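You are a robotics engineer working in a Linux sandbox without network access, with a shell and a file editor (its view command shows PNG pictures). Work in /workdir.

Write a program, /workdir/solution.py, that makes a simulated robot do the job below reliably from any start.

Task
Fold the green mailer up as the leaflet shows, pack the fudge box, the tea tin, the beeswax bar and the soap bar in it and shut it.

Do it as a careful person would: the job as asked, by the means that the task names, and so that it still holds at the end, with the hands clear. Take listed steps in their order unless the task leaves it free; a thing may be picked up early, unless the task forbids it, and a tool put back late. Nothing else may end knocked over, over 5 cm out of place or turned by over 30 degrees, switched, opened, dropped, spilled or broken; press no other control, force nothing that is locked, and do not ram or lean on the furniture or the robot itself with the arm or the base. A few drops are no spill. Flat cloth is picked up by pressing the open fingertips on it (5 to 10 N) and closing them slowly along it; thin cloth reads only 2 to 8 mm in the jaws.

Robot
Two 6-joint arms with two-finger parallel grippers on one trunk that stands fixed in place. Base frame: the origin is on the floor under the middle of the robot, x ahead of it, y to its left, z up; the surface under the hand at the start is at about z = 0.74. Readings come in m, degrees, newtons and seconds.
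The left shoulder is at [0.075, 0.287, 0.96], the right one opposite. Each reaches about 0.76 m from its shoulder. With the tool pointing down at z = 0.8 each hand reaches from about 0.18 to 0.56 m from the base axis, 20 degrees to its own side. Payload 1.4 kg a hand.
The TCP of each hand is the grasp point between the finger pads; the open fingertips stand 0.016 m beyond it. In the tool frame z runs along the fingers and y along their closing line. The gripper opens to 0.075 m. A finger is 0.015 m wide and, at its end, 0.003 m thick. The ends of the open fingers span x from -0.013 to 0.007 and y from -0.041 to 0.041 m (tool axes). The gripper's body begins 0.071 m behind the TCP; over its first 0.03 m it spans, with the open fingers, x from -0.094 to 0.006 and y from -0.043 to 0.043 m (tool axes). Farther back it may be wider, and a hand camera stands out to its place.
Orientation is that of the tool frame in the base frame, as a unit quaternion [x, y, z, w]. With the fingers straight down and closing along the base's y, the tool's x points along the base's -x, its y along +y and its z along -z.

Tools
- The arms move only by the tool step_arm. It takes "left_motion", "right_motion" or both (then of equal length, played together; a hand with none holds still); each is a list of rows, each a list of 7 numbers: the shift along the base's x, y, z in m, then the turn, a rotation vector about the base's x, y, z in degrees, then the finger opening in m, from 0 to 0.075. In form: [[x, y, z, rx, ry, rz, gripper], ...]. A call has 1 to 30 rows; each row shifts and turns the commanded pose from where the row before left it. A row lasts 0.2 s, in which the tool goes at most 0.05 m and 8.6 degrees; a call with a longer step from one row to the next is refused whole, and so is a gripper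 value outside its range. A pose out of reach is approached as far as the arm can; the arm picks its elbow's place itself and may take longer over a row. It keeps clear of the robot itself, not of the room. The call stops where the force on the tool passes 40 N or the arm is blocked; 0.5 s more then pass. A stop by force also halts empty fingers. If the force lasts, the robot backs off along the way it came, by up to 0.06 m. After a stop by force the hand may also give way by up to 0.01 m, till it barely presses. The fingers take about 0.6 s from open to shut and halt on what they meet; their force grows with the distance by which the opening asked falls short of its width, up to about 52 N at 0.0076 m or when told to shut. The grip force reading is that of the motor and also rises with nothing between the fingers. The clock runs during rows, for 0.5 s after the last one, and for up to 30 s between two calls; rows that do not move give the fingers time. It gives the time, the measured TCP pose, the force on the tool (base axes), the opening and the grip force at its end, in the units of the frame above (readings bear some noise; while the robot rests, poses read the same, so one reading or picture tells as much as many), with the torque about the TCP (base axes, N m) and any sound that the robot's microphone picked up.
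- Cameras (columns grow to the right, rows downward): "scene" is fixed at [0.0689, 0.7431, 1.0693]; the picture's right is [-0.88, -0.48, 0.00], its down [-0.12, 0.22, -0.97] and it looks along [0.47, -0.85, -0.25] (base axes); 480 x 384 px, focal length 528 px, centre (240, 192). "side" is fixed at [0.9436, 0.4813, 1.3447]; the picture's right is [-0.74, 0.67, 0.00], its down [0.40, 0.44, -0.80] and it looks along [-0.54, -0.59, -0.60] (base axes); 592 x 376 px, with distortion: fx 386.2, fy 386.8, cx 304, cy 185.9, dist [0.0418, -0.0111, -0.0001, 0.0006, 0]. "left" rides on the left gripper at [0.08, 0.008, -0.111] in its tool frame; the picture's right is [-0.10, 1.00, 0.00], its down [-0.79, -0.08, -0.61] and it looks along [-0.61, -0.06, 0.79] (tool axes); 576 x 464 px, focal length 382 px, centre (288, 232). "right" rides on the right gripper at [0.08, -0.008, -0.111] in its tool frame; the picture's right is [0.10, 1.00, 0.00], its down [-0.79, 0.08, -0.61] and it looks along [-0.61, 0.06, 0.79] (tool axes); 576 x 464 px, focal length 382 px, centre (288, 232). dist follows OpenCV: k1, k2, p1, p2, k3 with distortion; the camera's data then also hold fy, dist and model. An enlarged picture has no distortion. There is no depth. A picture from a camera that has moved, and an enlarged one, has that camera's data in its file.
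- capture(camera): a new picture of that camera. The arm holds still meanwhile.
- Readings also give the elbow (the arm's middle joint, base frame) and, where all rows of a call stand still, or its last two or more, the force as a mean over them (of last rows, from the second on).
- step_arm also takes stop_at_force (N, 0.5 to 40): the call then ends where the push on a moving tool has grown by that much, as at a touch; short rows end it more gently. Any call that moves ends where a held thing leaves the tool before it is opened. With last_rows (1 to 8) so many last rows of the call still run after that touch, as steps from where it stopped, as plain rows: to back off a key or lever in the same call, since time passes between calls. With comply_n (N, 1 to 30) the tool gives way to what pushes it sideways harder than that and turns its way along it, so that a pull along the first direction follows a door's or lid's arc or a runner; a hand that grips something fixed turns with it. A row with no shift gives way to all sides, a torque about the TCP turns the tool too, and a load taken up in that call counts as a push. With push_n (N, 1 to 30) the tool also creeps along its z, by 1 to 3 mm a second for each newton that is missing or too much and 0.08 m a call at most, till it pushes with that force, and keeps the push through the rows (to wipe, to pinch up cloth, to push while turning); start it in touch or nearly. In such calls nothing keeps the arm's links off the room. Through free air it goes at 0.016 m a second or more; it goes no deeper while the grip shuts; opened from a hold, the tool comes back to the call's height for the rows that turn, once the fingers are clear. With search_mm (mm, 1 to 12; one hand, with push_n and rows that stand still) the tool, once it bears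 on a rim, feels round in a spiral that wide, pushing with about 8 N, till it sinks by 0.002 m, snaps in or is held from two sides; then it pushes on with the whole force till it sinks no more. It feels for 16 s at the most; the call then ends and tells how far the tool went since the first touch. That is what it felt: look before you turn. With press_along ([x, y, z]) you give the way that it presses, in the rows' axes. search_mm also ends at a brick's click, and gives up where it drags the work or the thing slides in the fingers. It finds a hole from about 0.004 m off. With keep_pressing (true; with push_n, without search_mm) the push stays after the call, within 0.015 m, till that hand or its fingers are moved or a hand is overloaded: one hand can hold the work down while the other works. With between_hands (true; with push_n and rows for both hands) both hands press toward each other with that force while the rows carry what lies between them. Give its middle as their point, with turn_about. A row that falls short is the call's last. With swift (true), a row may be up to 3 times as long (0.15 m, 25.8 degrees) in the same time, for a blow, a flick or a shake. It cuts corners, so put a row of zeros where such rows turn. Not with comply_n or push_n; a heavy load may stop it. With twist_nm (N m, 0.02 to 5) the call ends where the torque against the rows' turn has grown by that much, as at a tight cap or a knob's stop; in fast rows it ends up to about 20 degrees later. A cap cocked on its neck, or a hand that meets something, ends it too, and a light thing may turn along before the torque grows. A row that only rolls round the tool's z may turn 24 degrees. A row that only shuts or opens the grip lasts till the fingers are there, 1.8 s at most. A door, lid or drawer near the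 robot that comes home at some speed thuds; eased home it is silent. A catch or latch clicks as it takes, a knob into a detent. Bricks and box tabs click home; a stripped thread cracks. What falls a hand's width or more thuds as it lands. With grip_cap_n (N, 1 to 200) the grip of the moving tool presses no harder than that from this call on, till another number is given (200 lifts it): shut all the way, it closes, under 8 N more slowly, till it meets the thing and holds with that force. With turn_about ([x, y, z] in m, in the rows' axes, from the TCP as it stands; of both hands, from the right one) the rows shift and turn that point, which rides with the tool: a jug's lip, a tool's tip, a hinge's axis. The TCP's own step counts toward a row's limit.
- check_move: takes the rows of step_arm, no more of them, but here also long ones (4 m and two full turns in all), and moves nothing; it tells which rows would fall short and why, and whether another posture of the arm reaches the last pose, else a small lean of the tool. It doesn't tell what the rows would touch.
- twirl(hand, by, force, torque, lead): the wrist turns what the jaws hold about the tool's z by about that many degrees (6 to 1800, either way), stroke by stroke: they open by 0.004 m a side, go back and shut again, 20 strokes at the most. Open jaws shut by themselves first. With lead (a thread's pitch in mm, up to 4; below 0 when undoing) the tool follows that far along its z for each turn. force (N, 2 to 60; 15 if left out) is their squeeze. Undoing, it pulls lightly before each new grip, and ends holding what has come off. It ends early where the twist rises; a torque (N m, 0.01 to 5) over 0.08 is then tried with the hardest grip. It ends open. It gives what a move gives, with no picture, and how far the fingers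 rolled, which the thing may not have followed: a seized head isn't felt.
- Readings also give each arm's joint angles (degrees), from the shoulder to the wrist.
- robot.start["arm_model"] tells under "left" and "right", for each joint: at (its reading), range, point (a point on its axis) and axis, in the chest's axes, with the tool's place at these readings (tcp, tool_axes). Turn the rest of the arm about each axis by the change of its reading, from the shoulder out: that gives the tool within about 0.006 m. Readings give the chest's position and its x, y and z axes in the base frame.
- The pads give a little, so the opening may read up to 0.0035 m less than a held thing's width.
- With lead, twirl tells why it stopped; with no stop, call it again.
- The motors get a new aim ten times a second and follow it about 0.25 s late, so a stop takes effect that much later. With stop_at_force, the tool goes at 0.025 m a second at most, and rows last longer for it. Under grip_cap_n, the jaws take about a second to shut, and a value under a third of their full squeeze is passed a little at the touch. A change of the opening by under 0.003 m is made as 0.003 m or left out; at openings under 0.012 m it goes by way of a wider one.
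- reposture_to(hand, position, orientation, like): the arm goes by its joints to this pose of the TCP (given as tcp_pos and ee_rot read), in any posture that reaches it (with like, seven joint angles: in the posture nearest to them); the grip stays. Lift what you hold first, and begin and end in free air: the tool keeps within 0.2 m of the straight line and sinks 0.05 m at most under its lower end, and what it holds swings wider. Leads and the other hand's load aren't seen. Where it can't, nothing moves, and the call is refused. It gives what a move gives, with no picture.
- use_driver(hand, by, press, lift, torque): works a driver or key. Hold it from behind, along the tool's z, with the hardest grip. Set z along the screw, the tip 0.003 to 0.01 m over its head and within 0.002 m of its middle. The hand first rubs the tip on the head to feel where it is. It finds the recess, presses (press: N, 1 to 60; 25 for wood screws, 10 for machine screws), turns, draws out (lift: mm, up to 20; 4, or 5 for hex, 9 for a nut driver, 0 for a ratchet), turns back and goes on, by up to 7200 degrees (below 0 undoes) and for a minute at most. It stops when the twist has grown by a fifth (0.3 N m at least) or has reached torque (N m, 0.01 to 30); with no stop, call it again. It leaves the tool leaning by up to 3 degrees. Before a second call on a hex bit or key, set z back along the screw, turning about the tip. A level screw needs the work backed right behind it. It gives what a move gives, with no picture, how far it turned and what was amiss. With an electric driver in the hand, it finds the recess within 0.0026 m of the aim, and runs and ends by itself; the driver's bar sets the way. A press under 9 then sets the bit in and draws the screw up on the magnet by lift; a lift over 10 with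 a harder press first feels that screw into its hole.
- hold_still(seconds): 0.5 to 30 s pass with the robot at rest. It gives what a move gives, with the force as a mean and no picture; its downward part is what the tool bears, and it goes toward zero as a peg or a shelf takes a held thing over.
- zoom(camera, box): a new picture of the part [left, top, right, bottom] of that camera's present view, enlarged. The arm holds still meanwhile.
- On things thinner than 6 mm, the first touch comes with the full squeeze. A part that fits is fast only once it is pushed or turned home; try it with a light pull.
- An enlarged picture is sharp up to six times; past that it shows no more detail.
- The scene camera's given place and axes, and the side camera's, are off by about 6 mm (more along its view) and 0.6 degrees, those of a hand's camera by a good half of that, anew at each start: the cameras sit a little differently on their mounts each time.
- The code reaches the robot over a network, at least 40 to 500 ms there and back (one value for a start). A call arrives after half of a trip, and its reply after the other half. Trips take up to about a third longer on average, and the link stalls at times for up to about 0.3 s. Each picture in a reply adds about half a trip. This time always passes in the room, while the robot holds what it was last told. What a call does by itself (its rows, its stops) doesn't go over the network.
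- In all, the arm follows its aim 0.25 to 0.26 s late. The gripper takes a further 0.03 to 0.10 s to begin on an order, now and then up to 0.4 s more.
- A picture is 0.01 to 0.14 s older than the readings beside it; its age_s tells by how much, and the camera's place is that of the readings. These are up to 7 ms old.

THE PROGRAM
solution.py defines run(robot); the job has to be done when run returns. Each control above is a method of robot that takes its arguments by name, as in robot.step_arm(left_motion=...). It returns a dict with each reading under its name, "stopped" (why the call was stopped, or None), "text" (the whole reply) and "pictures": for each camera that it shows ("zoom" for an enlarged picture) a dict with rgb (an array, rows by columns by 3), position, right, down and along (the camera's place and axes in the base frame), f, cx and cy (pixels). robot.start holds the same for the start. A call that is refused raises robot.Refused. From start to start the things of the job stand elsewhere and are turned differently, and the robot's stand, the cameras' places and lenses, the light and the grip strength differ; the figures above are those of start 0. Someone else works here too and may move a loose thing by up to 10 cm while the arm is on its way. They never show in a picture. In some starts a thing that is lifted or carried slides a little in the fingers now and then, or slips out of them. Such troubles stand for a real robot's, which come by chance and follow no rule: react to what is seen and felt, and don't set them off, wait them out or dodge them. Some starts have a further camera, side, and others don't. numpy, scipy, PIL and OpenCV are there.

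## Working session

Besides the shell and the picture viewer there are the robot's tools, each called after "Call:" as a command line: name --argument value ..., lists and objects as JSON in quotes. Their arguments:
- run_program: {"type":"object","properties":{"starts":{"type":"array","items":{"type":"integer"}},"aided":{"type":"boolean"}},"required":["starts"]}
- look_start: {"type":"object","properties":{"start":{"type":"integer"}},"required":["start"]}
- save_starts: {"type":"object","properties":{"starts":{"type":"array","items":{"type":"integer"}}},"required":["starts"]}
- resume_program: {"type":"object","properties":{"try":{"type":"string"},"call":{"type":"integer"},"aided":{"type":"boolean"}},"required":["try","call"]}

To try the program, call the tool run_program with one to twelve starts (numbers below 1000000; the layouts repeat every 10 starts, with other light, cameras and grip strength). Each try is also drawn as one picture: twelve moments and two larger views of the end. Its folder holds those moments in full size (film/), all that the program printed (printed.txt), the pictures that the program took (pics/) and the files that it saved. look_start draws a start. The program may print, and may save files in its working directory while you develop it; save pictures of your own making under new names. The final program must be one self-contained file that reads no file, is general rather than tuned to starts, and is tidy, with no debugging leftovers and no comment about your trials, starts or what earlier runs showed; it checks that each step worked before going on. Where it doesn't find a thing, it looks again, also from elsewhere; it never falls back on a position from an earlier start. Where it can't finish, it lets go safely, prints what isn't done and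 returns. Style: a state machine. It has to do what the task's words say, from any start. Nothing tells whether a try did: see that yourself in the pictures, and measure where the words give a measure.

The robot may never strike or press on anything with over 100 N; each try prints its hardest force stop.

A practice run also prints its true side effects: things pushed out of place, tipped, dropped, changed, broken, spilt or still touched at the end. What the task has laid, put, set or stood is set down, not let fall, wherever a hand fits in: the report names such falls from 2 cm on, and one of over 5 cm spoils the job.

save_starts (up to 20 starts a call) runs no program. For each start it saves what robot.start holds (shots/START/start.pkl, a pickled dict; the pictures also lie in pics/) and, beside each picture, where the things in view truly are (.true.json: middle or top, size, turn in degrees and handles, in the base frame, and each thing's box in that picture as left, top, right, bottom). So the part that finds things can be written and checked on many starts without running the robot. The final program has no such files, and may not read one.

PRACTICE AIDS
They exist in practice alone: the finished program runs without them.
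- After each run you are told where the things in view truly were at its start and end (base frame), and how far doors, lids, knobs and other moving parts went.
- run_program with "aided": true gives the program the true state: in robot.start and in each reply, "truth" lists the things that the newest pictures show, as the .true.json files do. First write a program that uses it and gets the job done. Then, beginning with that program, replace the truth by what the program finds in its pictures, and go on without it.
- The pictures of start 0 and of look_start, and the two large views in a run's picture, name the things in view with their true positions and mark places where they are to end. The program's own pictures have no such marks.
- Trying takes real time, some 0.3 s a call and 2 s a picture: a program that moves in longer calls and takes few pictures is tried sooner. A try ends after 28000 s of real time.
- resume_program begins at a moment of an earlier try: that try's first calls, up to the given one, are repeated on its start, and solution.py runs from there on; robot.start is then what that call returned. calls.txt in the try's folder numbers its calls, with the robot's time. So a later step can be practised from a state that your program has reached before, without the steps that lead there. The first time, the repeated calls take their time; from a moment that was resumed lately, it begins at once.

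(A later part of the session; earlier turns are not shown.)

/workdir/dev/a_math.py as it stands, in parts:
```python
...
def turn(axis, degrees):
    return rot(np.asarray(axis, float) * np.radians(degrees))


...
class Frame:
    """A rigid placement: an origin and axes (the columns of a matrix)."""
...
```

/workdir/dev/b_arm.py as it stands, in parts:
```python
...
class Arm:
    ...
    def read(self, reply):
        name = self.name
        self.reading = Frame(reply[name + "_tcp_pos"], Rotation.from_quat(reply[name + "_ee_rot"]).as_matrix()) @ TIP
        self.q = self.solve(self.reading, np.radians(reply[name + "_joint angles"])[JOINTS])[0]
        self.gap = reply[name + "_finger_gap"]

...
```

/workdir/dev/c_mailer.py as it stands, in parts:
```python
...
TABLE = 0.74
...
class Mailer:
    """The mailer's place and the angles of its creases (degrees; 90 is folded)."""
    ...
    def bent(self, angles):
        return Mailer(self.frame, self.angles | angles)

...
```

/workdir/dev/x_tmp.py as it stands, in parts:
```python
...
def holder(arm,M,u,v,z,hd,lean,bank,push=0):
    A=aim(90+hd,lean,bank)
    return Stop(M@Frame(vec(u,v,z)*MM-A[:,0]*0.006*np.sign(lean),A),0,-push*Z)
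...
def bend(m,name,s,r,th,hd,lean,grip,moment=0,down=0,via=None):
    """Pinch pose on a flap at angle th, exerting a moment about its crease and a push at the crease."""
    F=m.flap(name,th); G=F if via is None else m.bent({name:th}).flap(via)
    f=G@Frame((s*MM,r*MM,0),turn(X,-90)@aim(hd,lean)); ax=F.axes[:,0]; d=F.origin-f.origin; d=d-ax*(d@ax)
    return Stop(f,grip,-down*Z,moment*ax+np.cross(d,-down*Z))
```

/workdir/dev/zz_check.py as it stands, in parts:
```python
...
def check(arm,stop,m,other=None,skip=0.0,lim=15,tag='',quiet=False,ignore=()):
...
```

```bash
cd /workdir/dev; cat x_tmp.py z_dev.py zz_check.py zzz_wrap.py e6.py e4.py
```

```text
class Job: pass
def park(arm): return Stop(Frame((0.3,arm.side*0.36,0.975),aim(0,5)),OPEN)
def snap(rig,M,name,cams=('scene','side'),pts=None):
    pts=np.array([(x,y,z) for x in (-.2,.2) for y in (-.13,.15) for z in (0,.13)]) if pts is None else np.array(pts)
    for n in cams:
        v=rig.look(rig.arms[n]) if n in SIDE else rig.watch(n,M@pts)
        cv2.imwrite(f's_{name}_{n}.png',v.rgb[...,::-1])
def at(M,x,y,z,hd,lean=0,bank=0,grip=None,f=(0,0,0)):
    return Stop(M@Frame((x*MM,y*MM,z*MM),aim(90+hd,lean,bank)),grip,M.axes@vec(*f))
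def one(stop,side,gap):
    """Use the finger on tool-y side `side` as the reference point."""
    return Stop(stop.frame@Frame((0,-side*gap/2,0)),gap,stop.load[:3])
def fin(arm,M,side,gap): return ((M.inverse()@arm.tip)@vec(0,side*gap/2,0))*1000
def truthM(spy,off=(-0.0047,0.0034,-0.2)):
    m,A=true_mailer(spy); return Frame((m['centre'][0]+off[0],m['centre'][1]+off[1],TABLE),turn(Z,m['yaw']+off[2]))
def survey_frames(arm,mailer):
    s=arm.side; out=[]
    for hd,lean,bank,h,dx,dy in [(-45,-10,0,.18,0,0),(-90,0,15,.12,-.04,.08),(-125,10,-15,.08,0,-.04),(-70,25,-10,.1,.05,0),(-10,15,20,.08,-.04,-.06),(30,0,-15,.1,.02,.08),(0,-15,0,.07,-.05,.1),(-60,0,-25,.07,.06,.1)]:
        A=aim(s*hd,lean,s*bank); d=A@vec(-0.36,0,0.93); c=vec(*(mailer.frame.origin[:2]+[dx,s*dy]),TABLE)
        off=A@arm.mount.origin; eye=c+d*(h+off[2])/d[2]; f=Frame(eye-off,A)
        for k in range(12):
            if arm.slack(f)>3 and f.origin[0]<0.56: out.append(f); break
            f=f.shifted(0.015*unit((vec(0.3,s*0.15,0)-f.origin)*[1,1,0]))
    return out
def tm(spy,job,old=None):
    """Mailer from truth, in the robot's own frame."""
    m,A=true_mailer(spy); o=job.off
    job.angles=getattr(job,'angles',{})|A
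    return Mailer(Frame((m['centre'][0]+o[0],m['centre'][1]+o[1],TABLE),turn(Z,m['yaw']+o[2])),job.angles)
def resume(path,robot):
    job,spy=load(path,robot)
    if not hasattr(job,'off'):
        m,A=true_mailer(spy); f=job.mailer.frame; job.off=(f.origin[0]-m['centre'][0],f.origin[1]-m['centre'][1],f.yaw-m['yaw'])
    rig=job.rig
    for a in rig.arms.values():
        if not hasattr(a,'load'): a.load=np.zeros(6)
    def go(ways,v=0.06,tag='',**k):
        rig.move(ways,v,**k); m=tm(spy,job)
        T(spy,str(tag)+' '+' ; '.join(state(a,m.frame)+f" F {-m.frame.axes.T@spy.last[a.name+'_ft_force']} P {m.frame.axes.T@a.push}" for a in ways)); return m
    return job,spy,rig,rig.left,rig.right,go
def lifter(m,name,s,r,th,b,hd,lean,gap,back=0,up=0,f=(0,0),down=0,off=0):
    base,F=m.flap(name,0),m.flap(name,th); A=base.axes@turn(X,-b); p=F@vec(s*MM,(r+back)*MM,-CARD/2)+up*MM*Z
    T_=A@aim(hd,lean); corner=T_[:,0]*0.006*np.sign(lean)
    return Stop(Frame(p-A[:,1]*gap/2-corner+off,T_),gap,F.axes@vec(0,-f[0],f[1])-down*Z)
def pinch(m,name,s,r,th,hd,lean,grip=None,f=(0,0,0)):
    return Stop(m.flap(name,th)@Frame((s*MM,r*MM,0),turn(X,-90)@aim(hd,lean)),grip,f)
def probe(spy,arm,frames):
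    rows=[]; last=arm.sent
    for f in frames:
        st=(f@TIP.inverse()).minus(last@TIP.inverse()); last=f; rows.append([*map(float,st[:3]),*map(float,np.degrees(st[3:])),arm.grip])
    return spy.robot.check_move(**{arm.name+'_motion':rows})
def hand(m,name,s,r,th,b,hd,lean,gap,side=1,up=0,f=(0,0),down=0,off=0):
    """side=1: outer finger's inner tip edge on the flap's outer face; 0: centred."""
    base,F=m.flap(name,0),m.flap(name,th); A=base.axes@turn(X,-b); T_=A@aim(hd,lean)
    p=F@vec(s*MM,r*MM,-side*CARD/2)+up*MM*Z
    return Stop(Frame(p-side*A[:,1]*gap/2-abs(side)*T_[:,0]*0.006*np.sign(lean)+off,T_),gap,F.axes@vec(0,-f[0],f[1])-down*Z)
def holder(arm,M,u,v,z,hd,lean,bank,push=0):
    A=aim(90+hd,lean,bank)
    return Stop(M@Frame(vec(u,v,z)*MM-A[:,0]*0.006*np.sign(lean),A),0,-push*Z)
def hold(rig,arm,M,u,v,hd,lean,bank,push=22,via=70):
    h=lambda z,p=0:holder(arm,M,u,v,z,hd,lean,bank,p)
    rig.move({arm:[h(via),h(12)]},0.2); rig.settle(arm,within=.003)
    rig.move({arm:[h(3,3),h(3,push)]},0.06)
def unhold(rig,arm,up=0.05):
    g=arm.goal; rig.move({arm:[Stop(g),Stop(g.shifted(.01*Z))]},0.08,rest=0); rig.move({arm:Stop(g.shifted(up*Z))},0.2,rest=0)
def fr_lift(rig,go,arm,m,name,s,r,hd,lean,Fr,angles,Ft,b=20,gap=.05,via=70,v=.06):
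    off=np.zeros(3); m=m.bent({name:0})
    lf=lambda th,dr=0,**k:hand(m,name,s,r+dr,th,b,hd,lean,gap,off=off,**k)
    rig.move({arm:[lf(0,7,up=via),lf(0,7,up=20),lf(0,7,up=8)]},0.15); rig.settle(arm,within=.002)
    rig.move({arm:[lf(0,7,down=2)]},0.03); off=(arm.tip.origin-arm.goal.origin)*Z
    rig.move({arm:[lf(0,-4,down=2),lf(0,-4,f=(3,0),down=3)]},0.04); off=off+arm.tip.origin-lf(0).frame.origin; P('off',off*1000)
    go({arm:[lf(0,f=(Fr,0),down=4)]},0.04)
    for part in angles: mm=go({arm:[lf(a,f=(Fr,Ft*min(1,a/12))) for a in part]},v)
    a=part[-1]
    return go({arm:[lf(a,f=(0,0)),lf(a,10)]},v)
def tipzoom(rig,arm,name,w=40):
    c=arm.true_mount(arm.error).inverse()@np.array([(0,s*arm.gap/2,0) for s in (1,-1)])
    low=np.argmin((arm.tip@np.array([(0,s*arm.gap/2,0) for s in (1,-1)]))[:,2])
    x,y=c[low,:2]/c[low,2]*382+[288,232]
    r=rig.robot.zoom(camera=arm.name,box=[int(x-w),int(y-w*.8),int(x+w),int(y+w*.8)])['pictures']['zoom']
    cv2.imwrite(f'z_{name}.png',r['rgb'][...,::-1])
def tilted(m,a,front=0):
    """The floor raised about the back crease, with the back wall flat."""
    return Mailer(m.frame@swing(vec(0,BACK_Y,CARD/2),X,-a),m.angles|{'back':a,'front':front})
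def vlift(m,a,u,lean,b,yaw,gap,dr=0,up=0,f=(0,0),down=0,off=0):
    mm=tilted(m,a,min(a,15)*0.4); F=mm.flap('front'); p=F@vec(-u*MM,(63+dr)*MM,-CARD/2)+up*MM*Z
    rad=unit(p-m.frame@vec(u*MM,BACK_Y,0)); tan=np.cross(F.axes[:,0],rad)
    A=m.flap('front',0).axes@turn(Z,yaw)@turn(X,-b); T_=A@aim(0,lean)
    return Stop(Frame(p-A[:,1]*gap/2-T_[:,0]*0.006*np.sign(lean)+off,T_),gap,-f[0]*rad+f[1]*tan-down*Z)

def lookout(arm): return Stop(Frame((0.33,arm.side*0.27,0.975),aim(-arm.side*70,14)),OPEN)
def see(job,spy,m,creases,cams=('left','right'),rock=False,name=None,place=(.01,.1)):
    rig=job.rig; vs=[rig.look(rig.arms[n]) if n in SIDE else rig.watch(n,m.corners()) for n in cams]; t0=time.process_time()
    cr={n:3 for n in PATTERN.names}|creases
    m,sh,inf=fit(vs,m,(place[0],place[0],.01 if rock else .0005,.1 if rock else .003,.1 if rock else .003,place[1]),cr,scales=COARSE)
    A=true_mailer(spy)[1]; job.mailer=m
    P('see',m.frame.origin*1000,f'{m.frame.yaw:.1f} tilt {np.degrees(np.arccos(m.frame.axes[2,2])):.1f}',np.round(sh,2).tolist(),' '.join(f"{k.replace('right ','R').replace('left ','L')}={v:.0f}"+(f"({A[k]:.0f})" if k in A else '') for k,v in m.angles.items() if abs(v)>2.5 or abs(A.get(k,0))>2.5),f'{time.process_time()-t0:.1f}s'); T(spy,'   true')
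    if name:
        for v,n in zip(vs,cams): overlay(v,m,f'o_{name}_{n}')
    return m
def level(m):
    f=m.frame; c=f@vec(0,BACK_Y,0); A=turn(Z,f.yaw); return Mailer(Frame(vec(c[0],c[1],TABLE)-A@vec(0,BACK_Y,0),A),m.angles)
def bend(m,name,s,r,th,hd,lean,grip,moment=0,down=0,via=None):
    """Pinch pose on a flap at angle th, exerting a moment about its crease and a push at the crease."""
    F=m.flap(name,th); G=F if via is None else m.bent({name:th}).flap(via)
    f=G@Frame((s*MM,r*MM,0),turn(X,-90)@aim(hd,lean)); ax=F.axes[:,0]; d=F.origin-f.origin; d=d-ax*(d@ax)
    return Stop(f,grip,-down*Z,moment*ax+np.cross(d,-down*Z))


# ---------------------------------------------------------------- development aids
import pickle, os, time, traceback
np.set_printoptions(precision=1, suppress=True, linewidth=200)
LOG = open('log.txt', 'w')
def P(*a): print(*[np.round(x, 2) if isinstance(x, float) else x for x in a], file=LOG, flush=True)
class Spy:
    def __init__(s, robot, n=0): s.robot, s.n, s.start, s.Refused, s.truth, s.last = robot, n, robot.start, robot.Refused, robot.start.get('truth'), robot.start
    def __getattr__(s, name):
        def call(**k):
            r = getattr(s.robot, name)(**k); s.n += 1; s.last = r
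            if 'truth' in r: s.truth = r['truth']
            extra = [l for l in r['text'].split('\n') if not l.startswith(('left_', 'right_', 'time_s', 'chest', 'truth')) and 'joints allow' not in l]
            if extra and name not in ('zoom', 'capture'): P('   [%d]' % s.n, ' | '.join(extra)[:400])
            return r
        return call
def true_mailer(spy):
    T = {t['name']: t for t in spy.truth}; m = T['green mailer']
    A = {}
    for n, t in T.items():
        if 'now' in t: A[n[13:].replace('lid wing', 'wing').replace('wall top', 'top').replace(' wall', '').replace(' flap', '')] = t['now']
    return m, A
def T(spy, tag=''):
    if spy.truth:
        m, A = true_mailer(spy); P('[%d]' % spy.n, tag, [round(c*1000) for c in m['centre']], m['yaw'], m['tilt'] or '', ' '.join(f"{k.replace('right ','R').replace('left ','L')}={v:.0f}" for k, v in A.items() if abs(v) > 1.5))
def overlay(view, mailer, name):
    im = view.rgb.copy(); im[view.hidden > 0] = im[view.hidden > 0] * 0.8 + 30
    for x, y in view.project(mailer.visible_edges(view.frame.origin)[0]):
        if abs(x) < 2000 and abs(y) < 2000: cv2.circle(im, (int(x), int(y)), 0, (255, 0, 255), -1)
    cv2.imwrite(name + '.png', im[..., ::-1])
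def dump(job, spy, name):
    r = job.rig.robot; job.rig.robot = None
    pickle.dump((spy.n, flatten(job)), open(name + '.pkl', 'wb')); job.rig.robot = r
    P('checkpoint', name, 'call', spy.n)
import io
class _Pk(pickle.Pickler):
    def persistent_id(s, o):
        if isinstance(o, type) and globals().get(o.__name__) is o and o.__module__ == Frame.__module__: return o.__name__
    def reducer_override(s, o):
        if type(o).__module__ == Frame.__module__ and globals().get(type(o).__name__) is type(o): return object.__new__, (type(o),), o.__dict__
        return NotImplemented
class _Un(pickle.Unpickler):
    def persistent_load(s, n): return globals()[n]
def flatten(o): b = io.BytesIO(); _Pk(b).dump(o); return b.getvalue()
def load(path, robot=None):
    import glob
    n, b = pickle.load(open(glob.glob('/workdir/runs/' + path + '.pkl')[0], 'rb')); job = _Un(io.BytesIO(b)).load()
    if robot is None: return job
    spy = job.rig.robot = Spy(robot, n); return job, spy
def state(arm, M=None):
    t, g = arm.tip, arm.goal
    if M is not None: t, g = M.inverse() @ t, M.inverse() @ g
    return f'{arm.name[0]} at {t.origin * 1000} miss {t.minus(g)[:3] * 1000} r{np.degrees(np.linalg.norm(t.minus(g)[3:])):.0f} g{arm.gap * 1000:.1f}'
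exec(open('/workdir/dev/lib.py').read()); exec(open('/workdir/dev/x_tmp.py').read())
class Rb: pass
_r=Rb(); _r.start=pickle.load(open('/workdir/shots/0/start.pkl','rb')); rig=Rig(_r); L,R=rig.left,rig.right
def _box(lo,hi,d=.006):
    g=np.stack(np.meshgrid(*[np.linspace(a,b,max(2,int((b-a)/d)+1)) for a,b in zip(lo,hi)]),-1).reshape(-1,3)
    return g[(np.isclose(g,lo)|np.isclose(g,hi)).any(1)]
def _cyl(x,r,z0,z1): return np.array([(x+r*np.cos(a),r*np.sin(a),z) for a in np.linspace(0,6.28,20) for z in np.arange(z0,z1,.008)])
_parts={'rail':_box((-.096,-.05,-.106),(.008,.05,-.074)),'motor':_cyl(-.044,.028,-.16,-.106),
 'stalk':_box((-.016,-.004,-.131),(.075,.004,-.123)),'cam':_box((.072,-.024,-.149),(.108,.024,-.113))}
_zs=np.r_[0:.02:.002,.02:.09:.005]
import functools
@functools.lru_cache(None)
def fing(gap):
    back=np.interp(_zs,[0,.018,.046,.066,.088],[-.006,-.022,-.05,-.094,-.094]); th=np.interp(_zs,[0,.018,.046,.066,.088],[.0025,.006,.012,.022,.022])
    return np.array([(x,s*(gap/2+y),-z) for z,b,t in zip(_zs,back,th) for x in np.linspace(b,.006,int((.006-b)/.005)+2) for y in (0,t) for s in (1,-1)])
_g=np.stack(np.meshgrid(np.arange(-.25,.25,.002),np.arange(-.14,.32,.002)),-1).reshape(-1,2); _o=PATTERN.panel_at(_g)
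_trees=[cKDTree(np.c_[_g[_o==k],np.full((_o==k).sum(),CARD/2)]) for k in range(len(PATTERN.names))]
_caps=np.array([(-1,-3,-13,9,4,28,45),(23,3,73,42,-3,153,33),(-2,0,193,40,0,215,54),(74,-1,-6,57,-1,12,30),(-22,4,43,72,0,19,29),(3,1,-9,-5,4,15,33),(-82,-50,-85,-82,50,-85,17),(-12,-42,-85,-12,42,-85,19),(-48,0,-148,-48,0,-110,27),(85,0,-131,95,0,-131,22),(-45,10,-66,-2,2,-10,12),(-45,-10,-66,-2,-2,-10,12)])*MM
_capn=['fore','fore2','fore3','j5','l4','wrist','railend','rail','motor','cam','fing','fing']; _link=[0,0,0,1,1,2,3,3,3,3,3,3]; NH=6
def joints(arm,stop):
    if not hasattr(stop,'q'):
        reach=stop.frame.origin-arm.points[0]
        stop.q,miss=arm.angles_for(stop.frame,np.radians([-arm.side*azimuth(reach),40,80,50,90,0]))
        stop.slack=-50-1000*miss if miss>.0005 else np.degrees(min(np.abs(stop.q[:,None]-arm.range).min(),stop.q[2]-np.radians(50)))
    return stop.q
def caps(arm,q,gap=0):
    tip,pts,lines=arm.chain(q); wc=tip@vec(-.0439,0,-.1824)
    y=lines[3]; z=unit(pts[2]-pts[3]); z=unit(z-y*(z@y)); F=Frame(pts[3],np.c_[np.cross(y,z),y,z])
    z=unit(np.cross(lines[3],lines[4])); z*=np.sign(z@(pts[3]-wc)); W=Frame(wc,np.c_[np.cross(y,z),y,z])
    z=-tip.axes[:,2]; x=lines[4]; fr=[F,W,Frame(wc,np.c_[x,np.cross(z,x),z]),tip]
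    out=np.array([fr[k]@c[:6].reshape(2,3) for k,c in zip(_link,_caps)]); out[-2]+=tip.axes[:,1]*gap/2; out[-1]-=tip.axes[:,1]*gap/2
    return out
def segdist(p1,q1,p2,q2):
    d1,d2,r=q1-p1,q2-p2,p1-p2; a=(d1*d1).sum(-1)+1e-12; e=(d2*d2).sum(-1)+1e-12; f=(d2*r).sum(-1); c=(d1*r).sum(-1); b=(d1*d2).sum(-1)
    s=np.clip((b*f-c*e)/(a*e-b*b+1e-15),0,1); t=np.clip((b*s+f)/e,0,1); s=np.clip((b*t-c)/a,0,1)
    return np.linalg.norm(p1+d1*s[...,None]-p2-d2*t[...,None],axis=-1)
def cq(arm,stop):
    q=joints(arm,stop); return q+arm.jacobian(q)[1].T@stop.load/STIFFNESS
def apart(arm,stop,other):
    """(guard distance on commanded poses, true distance) in mm"""
    oa=L if arm is R else R; out=[]
    for f in (cq,joints):
        a,b=caps(arm,f(arm,stop),stop.grip or 0),caps(oa,f(oa,other),other.grip or 0); d=segdist(a[:,None,0],a[:,None,1],b[None,:,0],b[None,:,1])-_caps[:,6,None]-_caps[:,6]
        if f is cq: d[NH:,NH:]=9
        i,j=np.unravel_index(d.argmin(),d.shape); out.append((round(d.min()*1000),_capn[i]+'/'+_capn[j]))
    return min(out)
def cloud(stop,gap=None,skip=0.0):
    gap=stop.grip if stop.grip is not None else gap or 0; f=fing(round(gap,3)); f=f[f[:,2]<=-skip]
    return {k:stop.frame@v for k,v in ({'finger':f}|_parts).items()}
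def check(arm,stop,m,other=None,skip=0.0,lim=15,tag='',quiet=False,ignore=()):
    c=cloud(stop,skip=skip); near=[]; cp=caps(arm,joints(arm,stop))[:NH]
    axis=np.concatenate([np.linspace(a,b,6) for a,b in cp])
    allp=np.vstack([*c.values(),axis]); names=np.r_[np.repeat(list(c),[len(v) for v in c.values()]),np.repeat(_capn[:NH],6)]; rad=np.r_[np.zeros(len(allp)-6*NH),np.repeat(_caps[:NH,6],6)]
    for k,F in enumerate(m.panels()):
        if PATTERN.names[k] in ignore: continue
        loc=F.inverse()@allp; lo,hi=PATTERN.outlines[k].min(0),PATTERN.outlines[k].max(0)
        sel=np.nonzero((np.abs(loc[:,2])<rad+lim*MM+.003)&(loc[:,:2]>lo-lim*MM-rad[:,None]).all(1)&(loc[:,:2]<hi+lim*MM+rad[:,None]).all(1))[0]
        if len(sel):
            d=(_trees[k].query(loc[sel])[0]-rad[sel])*1000-1.5
            if d.min()<lim: near.append((round(d.min()),PATTERN.names[k],str(names[sel[d.argmin()]])))
    body=(np.hypot(np.maximum(allp[:,0]-.162,0),np.maximum(allp[:,2]-.85,0))-rad).min()*1000
    table=(allp[:,2]-rad)[names!='finger'].min()*1000-740; sl=stop.slack
    q=cq(arm,stop); sl=min(sl,np.degrees(min((q-arm.range[:,0]).min(),(arm.range[:,1]-q).min()))) 
    od=apart(arm,stop,other) if other is not None else (99,'')
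    if not quiet: print(f'{str(tag):10s} slack {sl:5.0f} body {body:4.0f} table {table:4.0f} other {od[0]:4.0f} {od[1]}',*[f'{d}:{p}/{n}' for d,p,n in sorted(near)])
    return sl,body,table,od[0],sorted(near)
M0=Frame((.39,0,TABLE),turn(Z,-90))
def margin(arm,stop,m,other=None,skip=.02,ignore=(),slackw=1.5,otherm=15,lim=30):
    sl,body,table,od,near=check(arm,stop,m,other,skip=skip,lim=lim,quiet=True,ignore=ignore)
    return min([sl*slackw,body,table,od-otherm,lim]+[n[0] for n in near[:1]])
def opt(f,lo,hi,n=400,seed=0,x0=None):
    rng=np.random.default_rng(seed); lo,hi=np.array(lo,float),np.array(hi,float)
    pop=[(f(*x),tuple(x)) for x in list(rng.uniform(lo,hi,(n//3,len(lo))))+([np.array(x0,float)] if x0 is not None else [])]
    for k in range(n-n//3):
        pop.sort(reverse=True); x=np.clip(np.array(pop[int(rng.integers(4))][1])+rng.normal(0,1,len(lo))*(hi-lo)*.13*(1.15-k/(n-n//3)),lo,hi); pop.append((f(*x),tuple(x)))
    s,x=max(pop); return round(s,1),[int(round(v)) for v in x]
_run=run
def run(robot):
    try: _run(robot)
    except Exception: P(traceback.format_exc()[-600:])
def run(robot):
    job,spy,rig,L,R,go=resume('039*/f',robot)
    m=level(job.mailer)
    pin=lambda th,r,g,**k:bend(m,'front',-45,r,th,0,20,g,**k)
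    def wait(t):
        while t>0: rig.absorb(spy.hold_still(seconds=min(t,30))); t-=30
    go({R:[Stop(pin(68,90,.04).frame.shifted(.05*Z)),pin(68,90,.04)]},.2); rig.settle(R,within=.002)
    go({R:[pin(68,35,.04)]},.08)
    for t,rest in ((5,68),(10,72),(20,78),(40,82),(60,86)):
        rig.move({R:[pin(rest,35,.01),pin(rest,35,0)]},.08,rest=3)
        go({R:[pin(rest,27,0,down=5)]+[pin(th,27,0,moment=(th-rest+8)/57,down=14) for th in np.linspace(rest+5,105,4)]},.1,tag=t)
        wait(t); T(spy,'  held')
        rig.move({R:[pin(rest+10,27,0,moment=.2,down=8),pin(rest,30,0,down=2),pin(rest,35,0)]},.1)
        go({R:[pin(rest,35,.04)]},.1,rest=3,tag='  rest')
        wait(10); T(spy,'  later')
    go({R:[pin(90,90,.03)]},.1)
    rig.move({R:lookout(R)},.2,rest=2)
    m=see(job,spy,m.bent({'front':85}),{'front':15,'back':10},('left','right'),True,'b')
    dump(job,spy,'f')
def run(robot):
    spy=Spy(robot); job=Job(); rig=job.rig=Rig(spy)
    rig.move({a:park(a) for a in rig.arms.values()},0.2)
    for a in rig.arms.values(): rig.resume(a)
    pts=lambda m:m.frame@np.c_[PATTERN.edge,0*PATTERN.owner]
    def find():
        vs=[rig.watch('scene')]
        m,score=search_blank(vs); m,sh,_=fit(vs,m,(.02,.02,1e-6,1e-6,1e-6,.2),scales=COARSE); T(spy,f'seen {m.frame.origin*1000} {m.frame.yaw:.1f} {score:.2f} {sh[0]:.2f}'); return m
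    sv=job.survey=Survey(rig)
    def survey(m,part):
        sv.begin(m)
        for n in rig.fixed: sv.add(n,rig.watch(n,pts(m)))
        m=sv.solve()
        for arm in rig.arms.values():
            for f in survey_frames(arm,m)[part]:
                rig.move({arm:Stop(f)},0.2,rest=2); rig.settle(arm,within=0.002)
                v=rig.look(arm); f0=v.frame; ok=sv.add(arm.name,v); e=(v.frame@arm.true_mount(arm.error).inverse()).minus(f0@arm.true_mount(arm.error).inverse())
                P('    ',ok,'pred err',e[:3]*1000,np.degrees(e[3:])); m=sv.solve()
            rig.move({arm:park(arm)},0.2)
        P(m.frame.origin*1000,m.frame.yaw); T(spy); return m
    m=survey(find(),slice(0,4))
    sh=Shover(rig); tg=Frame((0.39,-0.0,TABLE),turn(Z,-90))
    for k in range(8):
        e=m.frame.minus(tg)
        if np.linalg.norm(e[:2])<0.015 and abs(e[5])<0.06: break
        p=sh.plan(m.frame,tg,[0.4+0.282j,0.587+0.245j,0.293-0.324j]); arm,f=sh.shove(m.frame,p); P('pred',sh.spot[p],f.origin*1000,f.yaw)
        rig.move({arm:park(arm)},0.2); m=find()
    job.mailer=survey(m,slice(4,8))
    dump(job,spy,'cal')
```

```bash
cd /workdir; ls; ls start0/pics; ls runs | tail -25; cat log; cat mont.py; cat /tmp/c1.py | head -30; nproc
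```

```text
dev
log
mont.py
pics
runs
shots
solution.py
start0
000_left.json
000_left.png
000_right.json
000_right.png
000_scene.json
000_scene.png
000_side.json
000_side.png
016_start0
017_start0
018_start0
019_start0
020_start0
021_start0
022_start0
023_start0
024_start0
025_start0
026_start0
027_start0
028_start0
029_start0
030_start0
031_start0
032_start0
033_start0
034_start0
035_start0
036_start0
037_start0
038_start0
039_start0
040_start0
#!/bin/sh
d=$(ls -d /workdir/runs/* | tail -1); echo $d; cat $d/log.txt
import sys
from PIL import Image
# mont.py out cols files...   (at most 1200 px wide)
out=sys.argv[1]; cols=int(sys.argv[2]); ims=[Image.open(f).convert('RGB') for f in sys.argv[3:]]
w=max(i.width for i in ims); h=max(i.height for i in ims)
W=Image.new('RGB',(w*cols,h*((len(ims)+cols-1)//cols)))
for k,i in enumerate(ims): W.paste(i,((k%cols)*w,(k//cols)*h))
if W.width>1200: W=W.resize((1200,W.height*1200//W.width),Image.LANCZOS)
W.save(out)
exec(open('/workdir/dev/zz_check.py').read())
M=M0; m=Mailer(M)
for hu,hv,hd,hl,hb in ((-20,100,-90,35,5),(-20,105,-90,35,0),(-30,105,-90,35,0),(-30,105,-90,35,-8)):
  H=holder(L,M,hu,hv,3,hd,hl,hb,25); check(L,H,tilted(m,36,6),skip=.02,tag='hold')
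  for u,lean,b in ((30,0,10),(30,20,10),(45,20,10),(30,20,20),(45,15,25)):
    out=[]
    for a in (0,20,35):
      st=vlift(m,a,u,lean,b,0,.05,f=(7,2)); out.append(round(check(R,cmd(R,st),m,cmd(L,H),quiet=True)[3]))
    print('   ',u,lean,b,out,end='')
  print()
for u,lean in ((35,30),(50,30),(60,25)):
    mm=m.bent({'front':118,'back':88}); check(R,hand(mm,'front',-u,24,118,-28,0,lean,.003,side=0),mm,None,skip=.06,tag=f'front {u} {lean}')
    mm=m.bent({'front':55,'back':88}); check(R,hand(mm,'front',-u,24,55,35,0,lean,.05,side=0),mm,None,skip=.06,tag=f'front {u} {lean}')
def wingpush(m,bk,roll,w,lean,u,v,gap=.05,lid=0,wing=0):
    mm=m.bent({'back':bk,'lid':lid,'right wing':wing}); p=mm.panel('right wing')@vec(u*MM,v*MM,0)
    A=m.bent({'back':roll,'lid':0}).flap('right wing',0).axes@turn(X,w-90)
    return mm,Stop(Frame(p-A[:,1]*gap/2,A@aim(180,lean)),gap)
H=holder(L,M,-15,0,3,-90,10,35,30)
for bk,roll,w,lean,u,v,lid,wing in ((15,15,45,20,130,175,0,0),(30,30,35,15,112,160,8,35),(50,55,28,5,112,155,8,28),(70,75,25,-8,112,152,8,25),(90,90,20,-20,112,152,8,20),(105,90,15,-25,112,152,8,15),(118,90,15,-25,112,152,8,15),(118,95,10,-28,112,152,8,15)):
    mm,st=wingpush(m.bent({'front':36}),bk,roll,w,lean,u,v,.06,lid,wing); check(R,st,mm,H,skip=.04,tag=f'{bk}'); 
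check(L,H,mm,skip=.03)
2
```

View /workdir/start0/pics/000_side.png

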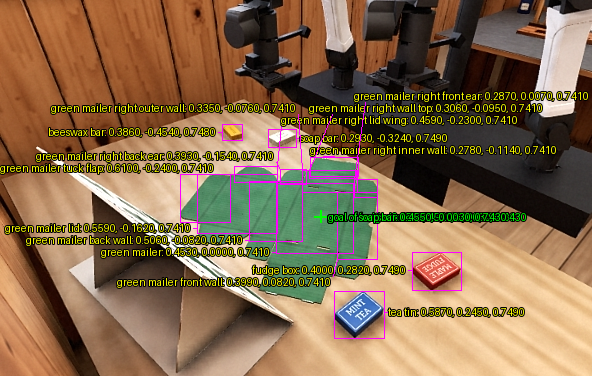

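```bash
cd /workdir/runs; ls 038_start0; sed -n '/^def run(robot)/,$p' 038_start0/solution.py | head -40; cut -c1-230 038_start0/log.txt; echo; sed -n '/^def run(robot)/,$p' 039_start0/solution.py | head -30; cut -c1-230 039_start0/log.txt
```

```text
calls.txt
film
film.png
log.txt
p.pkl
pics
printed.txt
s_a_scene.png
s_b_scene.png
s_c_scene.png
s_d_scene.png
s_e_scene.png
s_e_side.png
solution.py
v.pkl
def run(robot):
    job,spy,rig,L,R,go=resume('020*/cal',robot); m=tm(spy,job); M=m.frame
    hold(rig,L,M,-50,102,-90,35,0,23)
    off=np.zeros(3); Fr=8
    lf=lambda a,dr=0,**k:vlift(m,a,62,0,3.5-min(1.2*a,14),0,.075,dr,off=off,**k)
    rig.move({R:[lf(0,7,up=70),lf(0,7,up=20),lf(0,7,up=8)]},0.15,rest=3); rig.settle(R,within=.002)
    go({R:[lf(0,6,down=2)]},0.03); off=(R.tip.origin-R.goal.origin)*Z
    go({R:[lf(0,-2,down=1.5),lf(0,0,f=(5,0),down=2),lf(0,0,f=(5,0),down=15),lf(0,0,f=(Fr,0),down=15)]},0.06); P(off*1000)
    go({R:[lf(0,f=(Fr,0))]+[lf(a,f=(Fr,2.4*min(1,a/14))) for a in (5,10,15,20,25,30,36)]},.1)
    snap(rig,M,'a',('scene',))
    go({R:[lf(a,f=(Fr,1.2)) for a in (30,25)]+[lf(19,f=(5,0)),lf(18,f=(0,0)),lf(18,12)]},.08)
    snap(rig,M,'b',('scene',))
    dump(job,spy,'v')
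    pin=lambda r,g=.05,**k:hand(m,'front',-45,r,55,32,0,20,g,side=0,**k)
    go({R:[pin(85)]},.15); rig.settle(R,within=.002)
    go({R:[pin(60),pin(24)]},.08)
    snap(rig,M,'c',('scene',))
    go({R:[pin(24,0.025)]},.08)
    go({R:[pin(24,0)]},.08,rest=3)
    snap(rig,M,'d',('scene',))
    unhold(rig,L); T(spy)
    go({R:[pin(24,0.04)]},.08,rest=3)
    go({R:[pin(80,0.04)]},.1)
    snap(rig,M,'e')
    dump(job,spy,'p')
_run=run
def run(robot):
    try: _run(robot)
    except Exception: P(traceback.format_exc()[-600:])
[114]  r at [ 59.9 -97.7   4.8] miss [-2.2  0.4  2.5] r0 g75.0 F [-2.   2.8 -6.9] P [ 0.2  0.3 -3.4] [383, -28, 742] -91.0  
[115]  r at [ 63.  -93.7   5. ] miss [ 1.2 -1.9  0.2] r1 g75.0 F [ -1.    7.7 -16.9] P [ -0.2   8.4 -14.9] [383, -28, 742] -91.0  
[0.  0.  2.5]
[116]  r at [ 63.  -68.3 117.7] miss [10.4  6.7  1.3] r3 g75.0 F [-7.2 13.6 -1.9] P [-1.9  6.2 -2.7] [403, -34, 781] -88.0 36 back=36 front=6 Louter=2
[118]  r at [  50.9 -101.4   66.9] miss [ 0.   1.9 -0.5] r0 g75.0 F [ 2.5 -3.5  1.3] P [ 0.  -0.4 -0.1] [391, -34, 753] -88.0 10 back=10 Louter=2 Router=2
checkpoint v call 119
[120]  r at [  30.5 -123.7   73.1] miss [-2.2  1.6  2.1] r1 g50.0 F [ 2.8 -2.4  1.6] P [-0.1  0.7 -1.3] [391, -34, 753] -88.0 10 back=10 Louter=2
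[122]  r at [ 34.3 -89.8  20.5] miss [-0.3  0.6 -0.5] r0 g50.0 F [-1.3  2.  -2.2] P [ 0.2 -1.6  2.2] [391, -34, 753] -88.0 10 back=10 Louter=2 Router=2
[124]  r at [ 33.3 -88.1  21. ] miss [-1.3  1.3 -0.1] r1 g25.8 F [-1.3  2.5 -4.3] P [ 0.2 -2.4  2.6] [390, -34, 749] -88.0 6 front=22 back=6
[125]  r at [ 31.8 -78.4  27.1] miss [-2.8 11.   6.1] r3 g2.3 F [-0.8  1.5 -1.9] P [ 0.3 -5.3  3.9] [390, -34, 745] -88.0 3 front=52 back=3
[128]  [391, -34, 746] -88.0 3 front=52 back=4
[129]  r at [ 28.7 -85.   24.9] miss [-5.8  7.4  3.8] r2 g40.3 F [-0.9 -0.5 -0.7] P [ 1.1 -4.6  4.5] [393, -34, 751] -88.0 8 front=27 back=9
[130]  r at [  32.5 -121.7   68.4] miss [-0.3  2.7  1.5] r0 g40.3 F [ 1.9 -2.3  2.9] P [-0.  -0.  -0.3] [393, -34, 751] -88.0 8 front=27 back=9
checkpoint p call 132

def run(robot):
    job,spy,rig,L,R,go=resume('038*/p',robot)
    rig.move({a:lookout(a) for a in (L,R)},.2,rest=2)
    m=tilted(job.mailer,12,33); m=see(job,spy,m,{'front':15,'back':10},('left','right','scene'),True,'a')
    m=level(m)
    pin=lambda th,r,g,**k:bend(m,'front',-45,r,th,0,20,g,**k)
    go({R:[Stop(pin(60,85,.05).frame.shifted(.05*Z)),pin(60,85,.05)]},.2); rig.settle(R,within=.002)
    go({R:[pin(60,26,.05)]},.08)
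    go({R:[pin(60,26,.02),pin(60,26,0,moment=.3,down=4)]},.08,rest=3)
    for top in (100,108,116,116,124):
        go({R:[pin(th,26,0,moment=.25+.0025*th,down=7) for th in np.linspace(top-30,top,4)]},.1,tag=top)
        go({R:[pin(top-15,26,0,moment=.25,down=5),pin(top-30,26,0,down=3)]},.1)
        go({R:[pin(top-30,26,.03)]},.1,rest=3,tag='  rest')
        if top<124: rig.move({R:[pin(top-30,26,0,down=2)]},.1,rest=3)
    go({R:[pin(94,90,.03)]},.1)
    rig.move({R:lookout(R)},.2,rest=2)
    m=see(job,spy,m.bent({'front':88}),{'front':15,'back':10},('left','right'),True,'b')
    dump(job,spy,'f')
_run=run
def run(robot):
    try: _run(robot)
    except Exception: P(traceback.format_exc()[-600:])
see [394.7 -30.5 749.3] -87.9 tilt 7.6 [0.71, 0.74, 0.66] front=26(27) back=8 0.2s
[136]    true [393, -34, 751] -88.0 8 front=27
[137]  r at [  46.5 -106.6   75.7] miss [-0.2  2.3  0.7] r0 g50.0 F [-0.7 -0.4 -2.5] P [ 0.3 -0.5  1.5] [393, -34, 751] -88.0 8 front=27 back=9
[139]  r at [ 46.  -78.5  22.9] miss [-0.6  0.9 -1. ] r1 g50.0 F [-0.4  2.7 -2.1] P [ 1.  -2.9  3.4] [393, -34, 751] -88.0 8 front=27 back=9
[140]  r at [ 42.  -69.2  18.3] miss [-0.3 -4.8 -5.6] r2 g3.4 F [-1.  -0.1 -4.3] P [ 1.6 -2.3  2.1] [379, -40, 746] -89.0 4 front=55 back=9
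[141] 100 r at [ 42.9 -64.8  17.6] miss [  7.9 -17.   -9.5] r4 g3.2 F [-1.3  5.1 -2.6] P [ 0.2  2.  -1.7] [380, -47, 745] -89.0 3 front=98 back=9
[142]  r at [ 44.2 -69.2  18.8] miss [11.  -9.4 -7. ] r3 g2.7 F [ 1.2 -2.8 -0.8] P [-0.9  0.6 -2.9] [378, -48, 746] -88.0 4 front=67 back=9
[143]   rest r at [ 36.4 -65.7  24. ] miss [ 3.2 -4.9 -1.8] r1 g29.8 F [ 0.4 -0.7  2.2] P [-0.7  0.6 -2. ] [379, -48, 752] -88.0 9 front=50 back=9
[145] 108 r at [ 36.1 -63.8  27.5] miss [  0.3 -10.9   1.3] r1 g2.3 F [-0.3  6.  -8. ] P [ 0.   0.7 -6.3] [388, -45, 751] -88.0 8 front=100 Router=2 back=10
[146]  r at [ 36.5 -68.5  22.3] miss [ 5.6 -5.3 -4.5] r1 g2.1 F [ 1.8 -4.5  0.1] P [-0.  -0.  -1.6] [385, -50, 749] -88.0 6 front=73 back=10
[147]   rest r at [ 34.2 -67.7  23.9] miss [ 3.3 -3.5 -2.9] r1 g30.0 F [-0.6 -0.2  2.3] P [-0.1 -0.7  1. ] [386, -50, 753] -88.0 10 front=54 back=10
[149] 116 r at [ 32.9 -65.7  26.3] miss [-0.4 -3.6  1.4] r1 g2.3 F [-1.   6.8 -8.3] P [-0.3  0.  -6.7] [400, -46, 750] -87.0 8 front=107 back=12
[150]  r at [ 32.6 -67.8  22.1] miss [ 2.9 -1.2 -5.2] r1 g2.1 F [ 1.7 -4.6 -0.1] P [ 0.3 -0.9  0.4] [392, -51, 749] -88.0 6 front=80 back=11
[151]   rest r at [ 34.4 -70.2  24.1] miss [ 2.6 -1.1 -3.2] r0 g30.0 F [ 0.3 -1.1  2.2] P [ 0.2 -0.6  1.9] [395, -50, 752] -89.0 9 front=61 back=11
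[153] 116 r at [ 32.7 -64.9  27.7] miss [ 1.2 -7.5  2.8] r1 g2.3 F [-2.2  7.2 -8.5] P [-0.4  0.3 -6.9] [396, -49, 751] -88.0 8 front=107 back=11
[154]  r at [ 32.4 -67.7  22.2] miss [ 4.8 -1.2 -5.2] r1 g2.1 F [ 0.9 -3.8 -0.1] P [ 0.  -1.1  0.3] [392, -53, 749] -88.0 6 front=80 back=11
[155]   rest r at [ 31.6 -68.4  22.9] miss [ 3.9 -1.8 -4.4] r1 g30.0 F [ 0.4 -1.8  2.3] P [ 0.2 -1.1  2.8] [392, -53, 751] -88.0 8 front=63 back=11
[157] 124 r at [ 31.2 -62.5  37.4] miss [ 0.9 -4.3 14.4] r1 g2.3 F [ -1.2   6.8 -12.7] P [ -1.5  -1.2 -11.2] [400, -50, 757] -88.0 13 front=109 back=15
[158]  r at [ 30.6 -66.8  21.7] miss [ 4.1  1.  -5.6] r2 g2.1 F [ 2.3 -4.9  0.8] P [-0.4 -1.2  0.4] [397, -54, 748] -88.0 6 front=87 back=11
[159]   rest r at [ 30.  -72.6  23.3] miss [ 2.7  0.3 -4. ] r1 g30.0 F [-1.3 -1.2  2.1] P [-0.3 -1.   2.4] [402, -53, 750] -88.0 7 front=67 back=11
[160]  r at [ 29.  -69.1  90.1] miss [ 2.7  0.3 -1.1] r1 g30.0 F [0.3 0.5 2.3] P [-0.7 -0.3 -0.1] [403, -54, 750] -88.0 8 front=62 back=12
see [403.9 -49.  750.2] -87.9 tilt 7.7 [0.51, 0.59] front=85(62) back=11 0.1s
[163]    true [403, -54, 750] -88.0 8 front=62
checkpoint f call 163
```

```bash
cd /workdir/dev; cat lib.py; cat > /tmp/c2.py <<'E'
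exec(open('/workdir/dev/zz_check.py').read())
for x0 in (.38,.39,.41):
  M=Frame((x0,0,TABLE),turn(Z,-90)); m=Mailer(M,{'back':10}); print(x0)
  H=holder(L,M,-50,102,3,-90,35,0,25)
  for s,lean in ((-65,33),):
    for th,r,g in ((55,85,.05),(55,26,.05),(90,26,0),(115,26,0),(135,26,0),(85,90,.04)):
        mm=m.bent({'front':th}); check(R,bend(mm,'front',s,r,th,0,lean,g,.8*(g==0),14*(g==0)),mm,H if th==55 else None,ignore=('front',),tag=f'{th} {r}')
E
python3 /tmp/c2.py
```

```text
import glob,pickle,json
for f in sorted(glob.glob('/workdir/dev/[a-w]_*.py')): exec(open(f).read())
np.set_printoptions(precision=1,suppress=True,linewidth=200)
0.38
55 85      slack    12 body   12 table   87 other  152 fing/railend
55 26      slack    14 body   15 table   38 other  139 fing/railend
90 26      slack    41 body  102 table   63 other   99  9:right front ear/finger
115 26     slack    46 body  142 table   47 other   99  9:right front ear/finger
135 26     slack    15 body  166 table   25 other   99  9:right front ear/finger 13:floor/finger
85 90      slack    42 body   95 table  125 other   99 
0.39
55 85      slack    13 body   20 table   87 other  152 fing/railend
55 26      slack    16 body   25 table   38 other  139 fing/railend
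90 26      slack    43 body  112 table   63 other   99  9:right front ear/finger
115 26     slack    44 body  152 table   47 other   99  9:right front ear/finger
135 26     slack    12 body  176 table   25 other   99  9:right front ear/finger 13:floor/finger
85 90      slack    45 body  105 table  125 other   99 
0.41
55 85      slack    15 body   36 table   87 other  152 fing/railend
55 26      slack    19 body   45 table   38 other  139 fing/railend
90 26      slack    48 body  131 table   63 other   99  9:right front ear/finger
115 26     slack    40 body  172 table   47 other   99  9:right front ear/finger
135 26     slack     6 body  196 table   25 other   99  9:right front ear/finger 13:floor/finger
85 90      slack    49 body  124 table  125 other   99 
```

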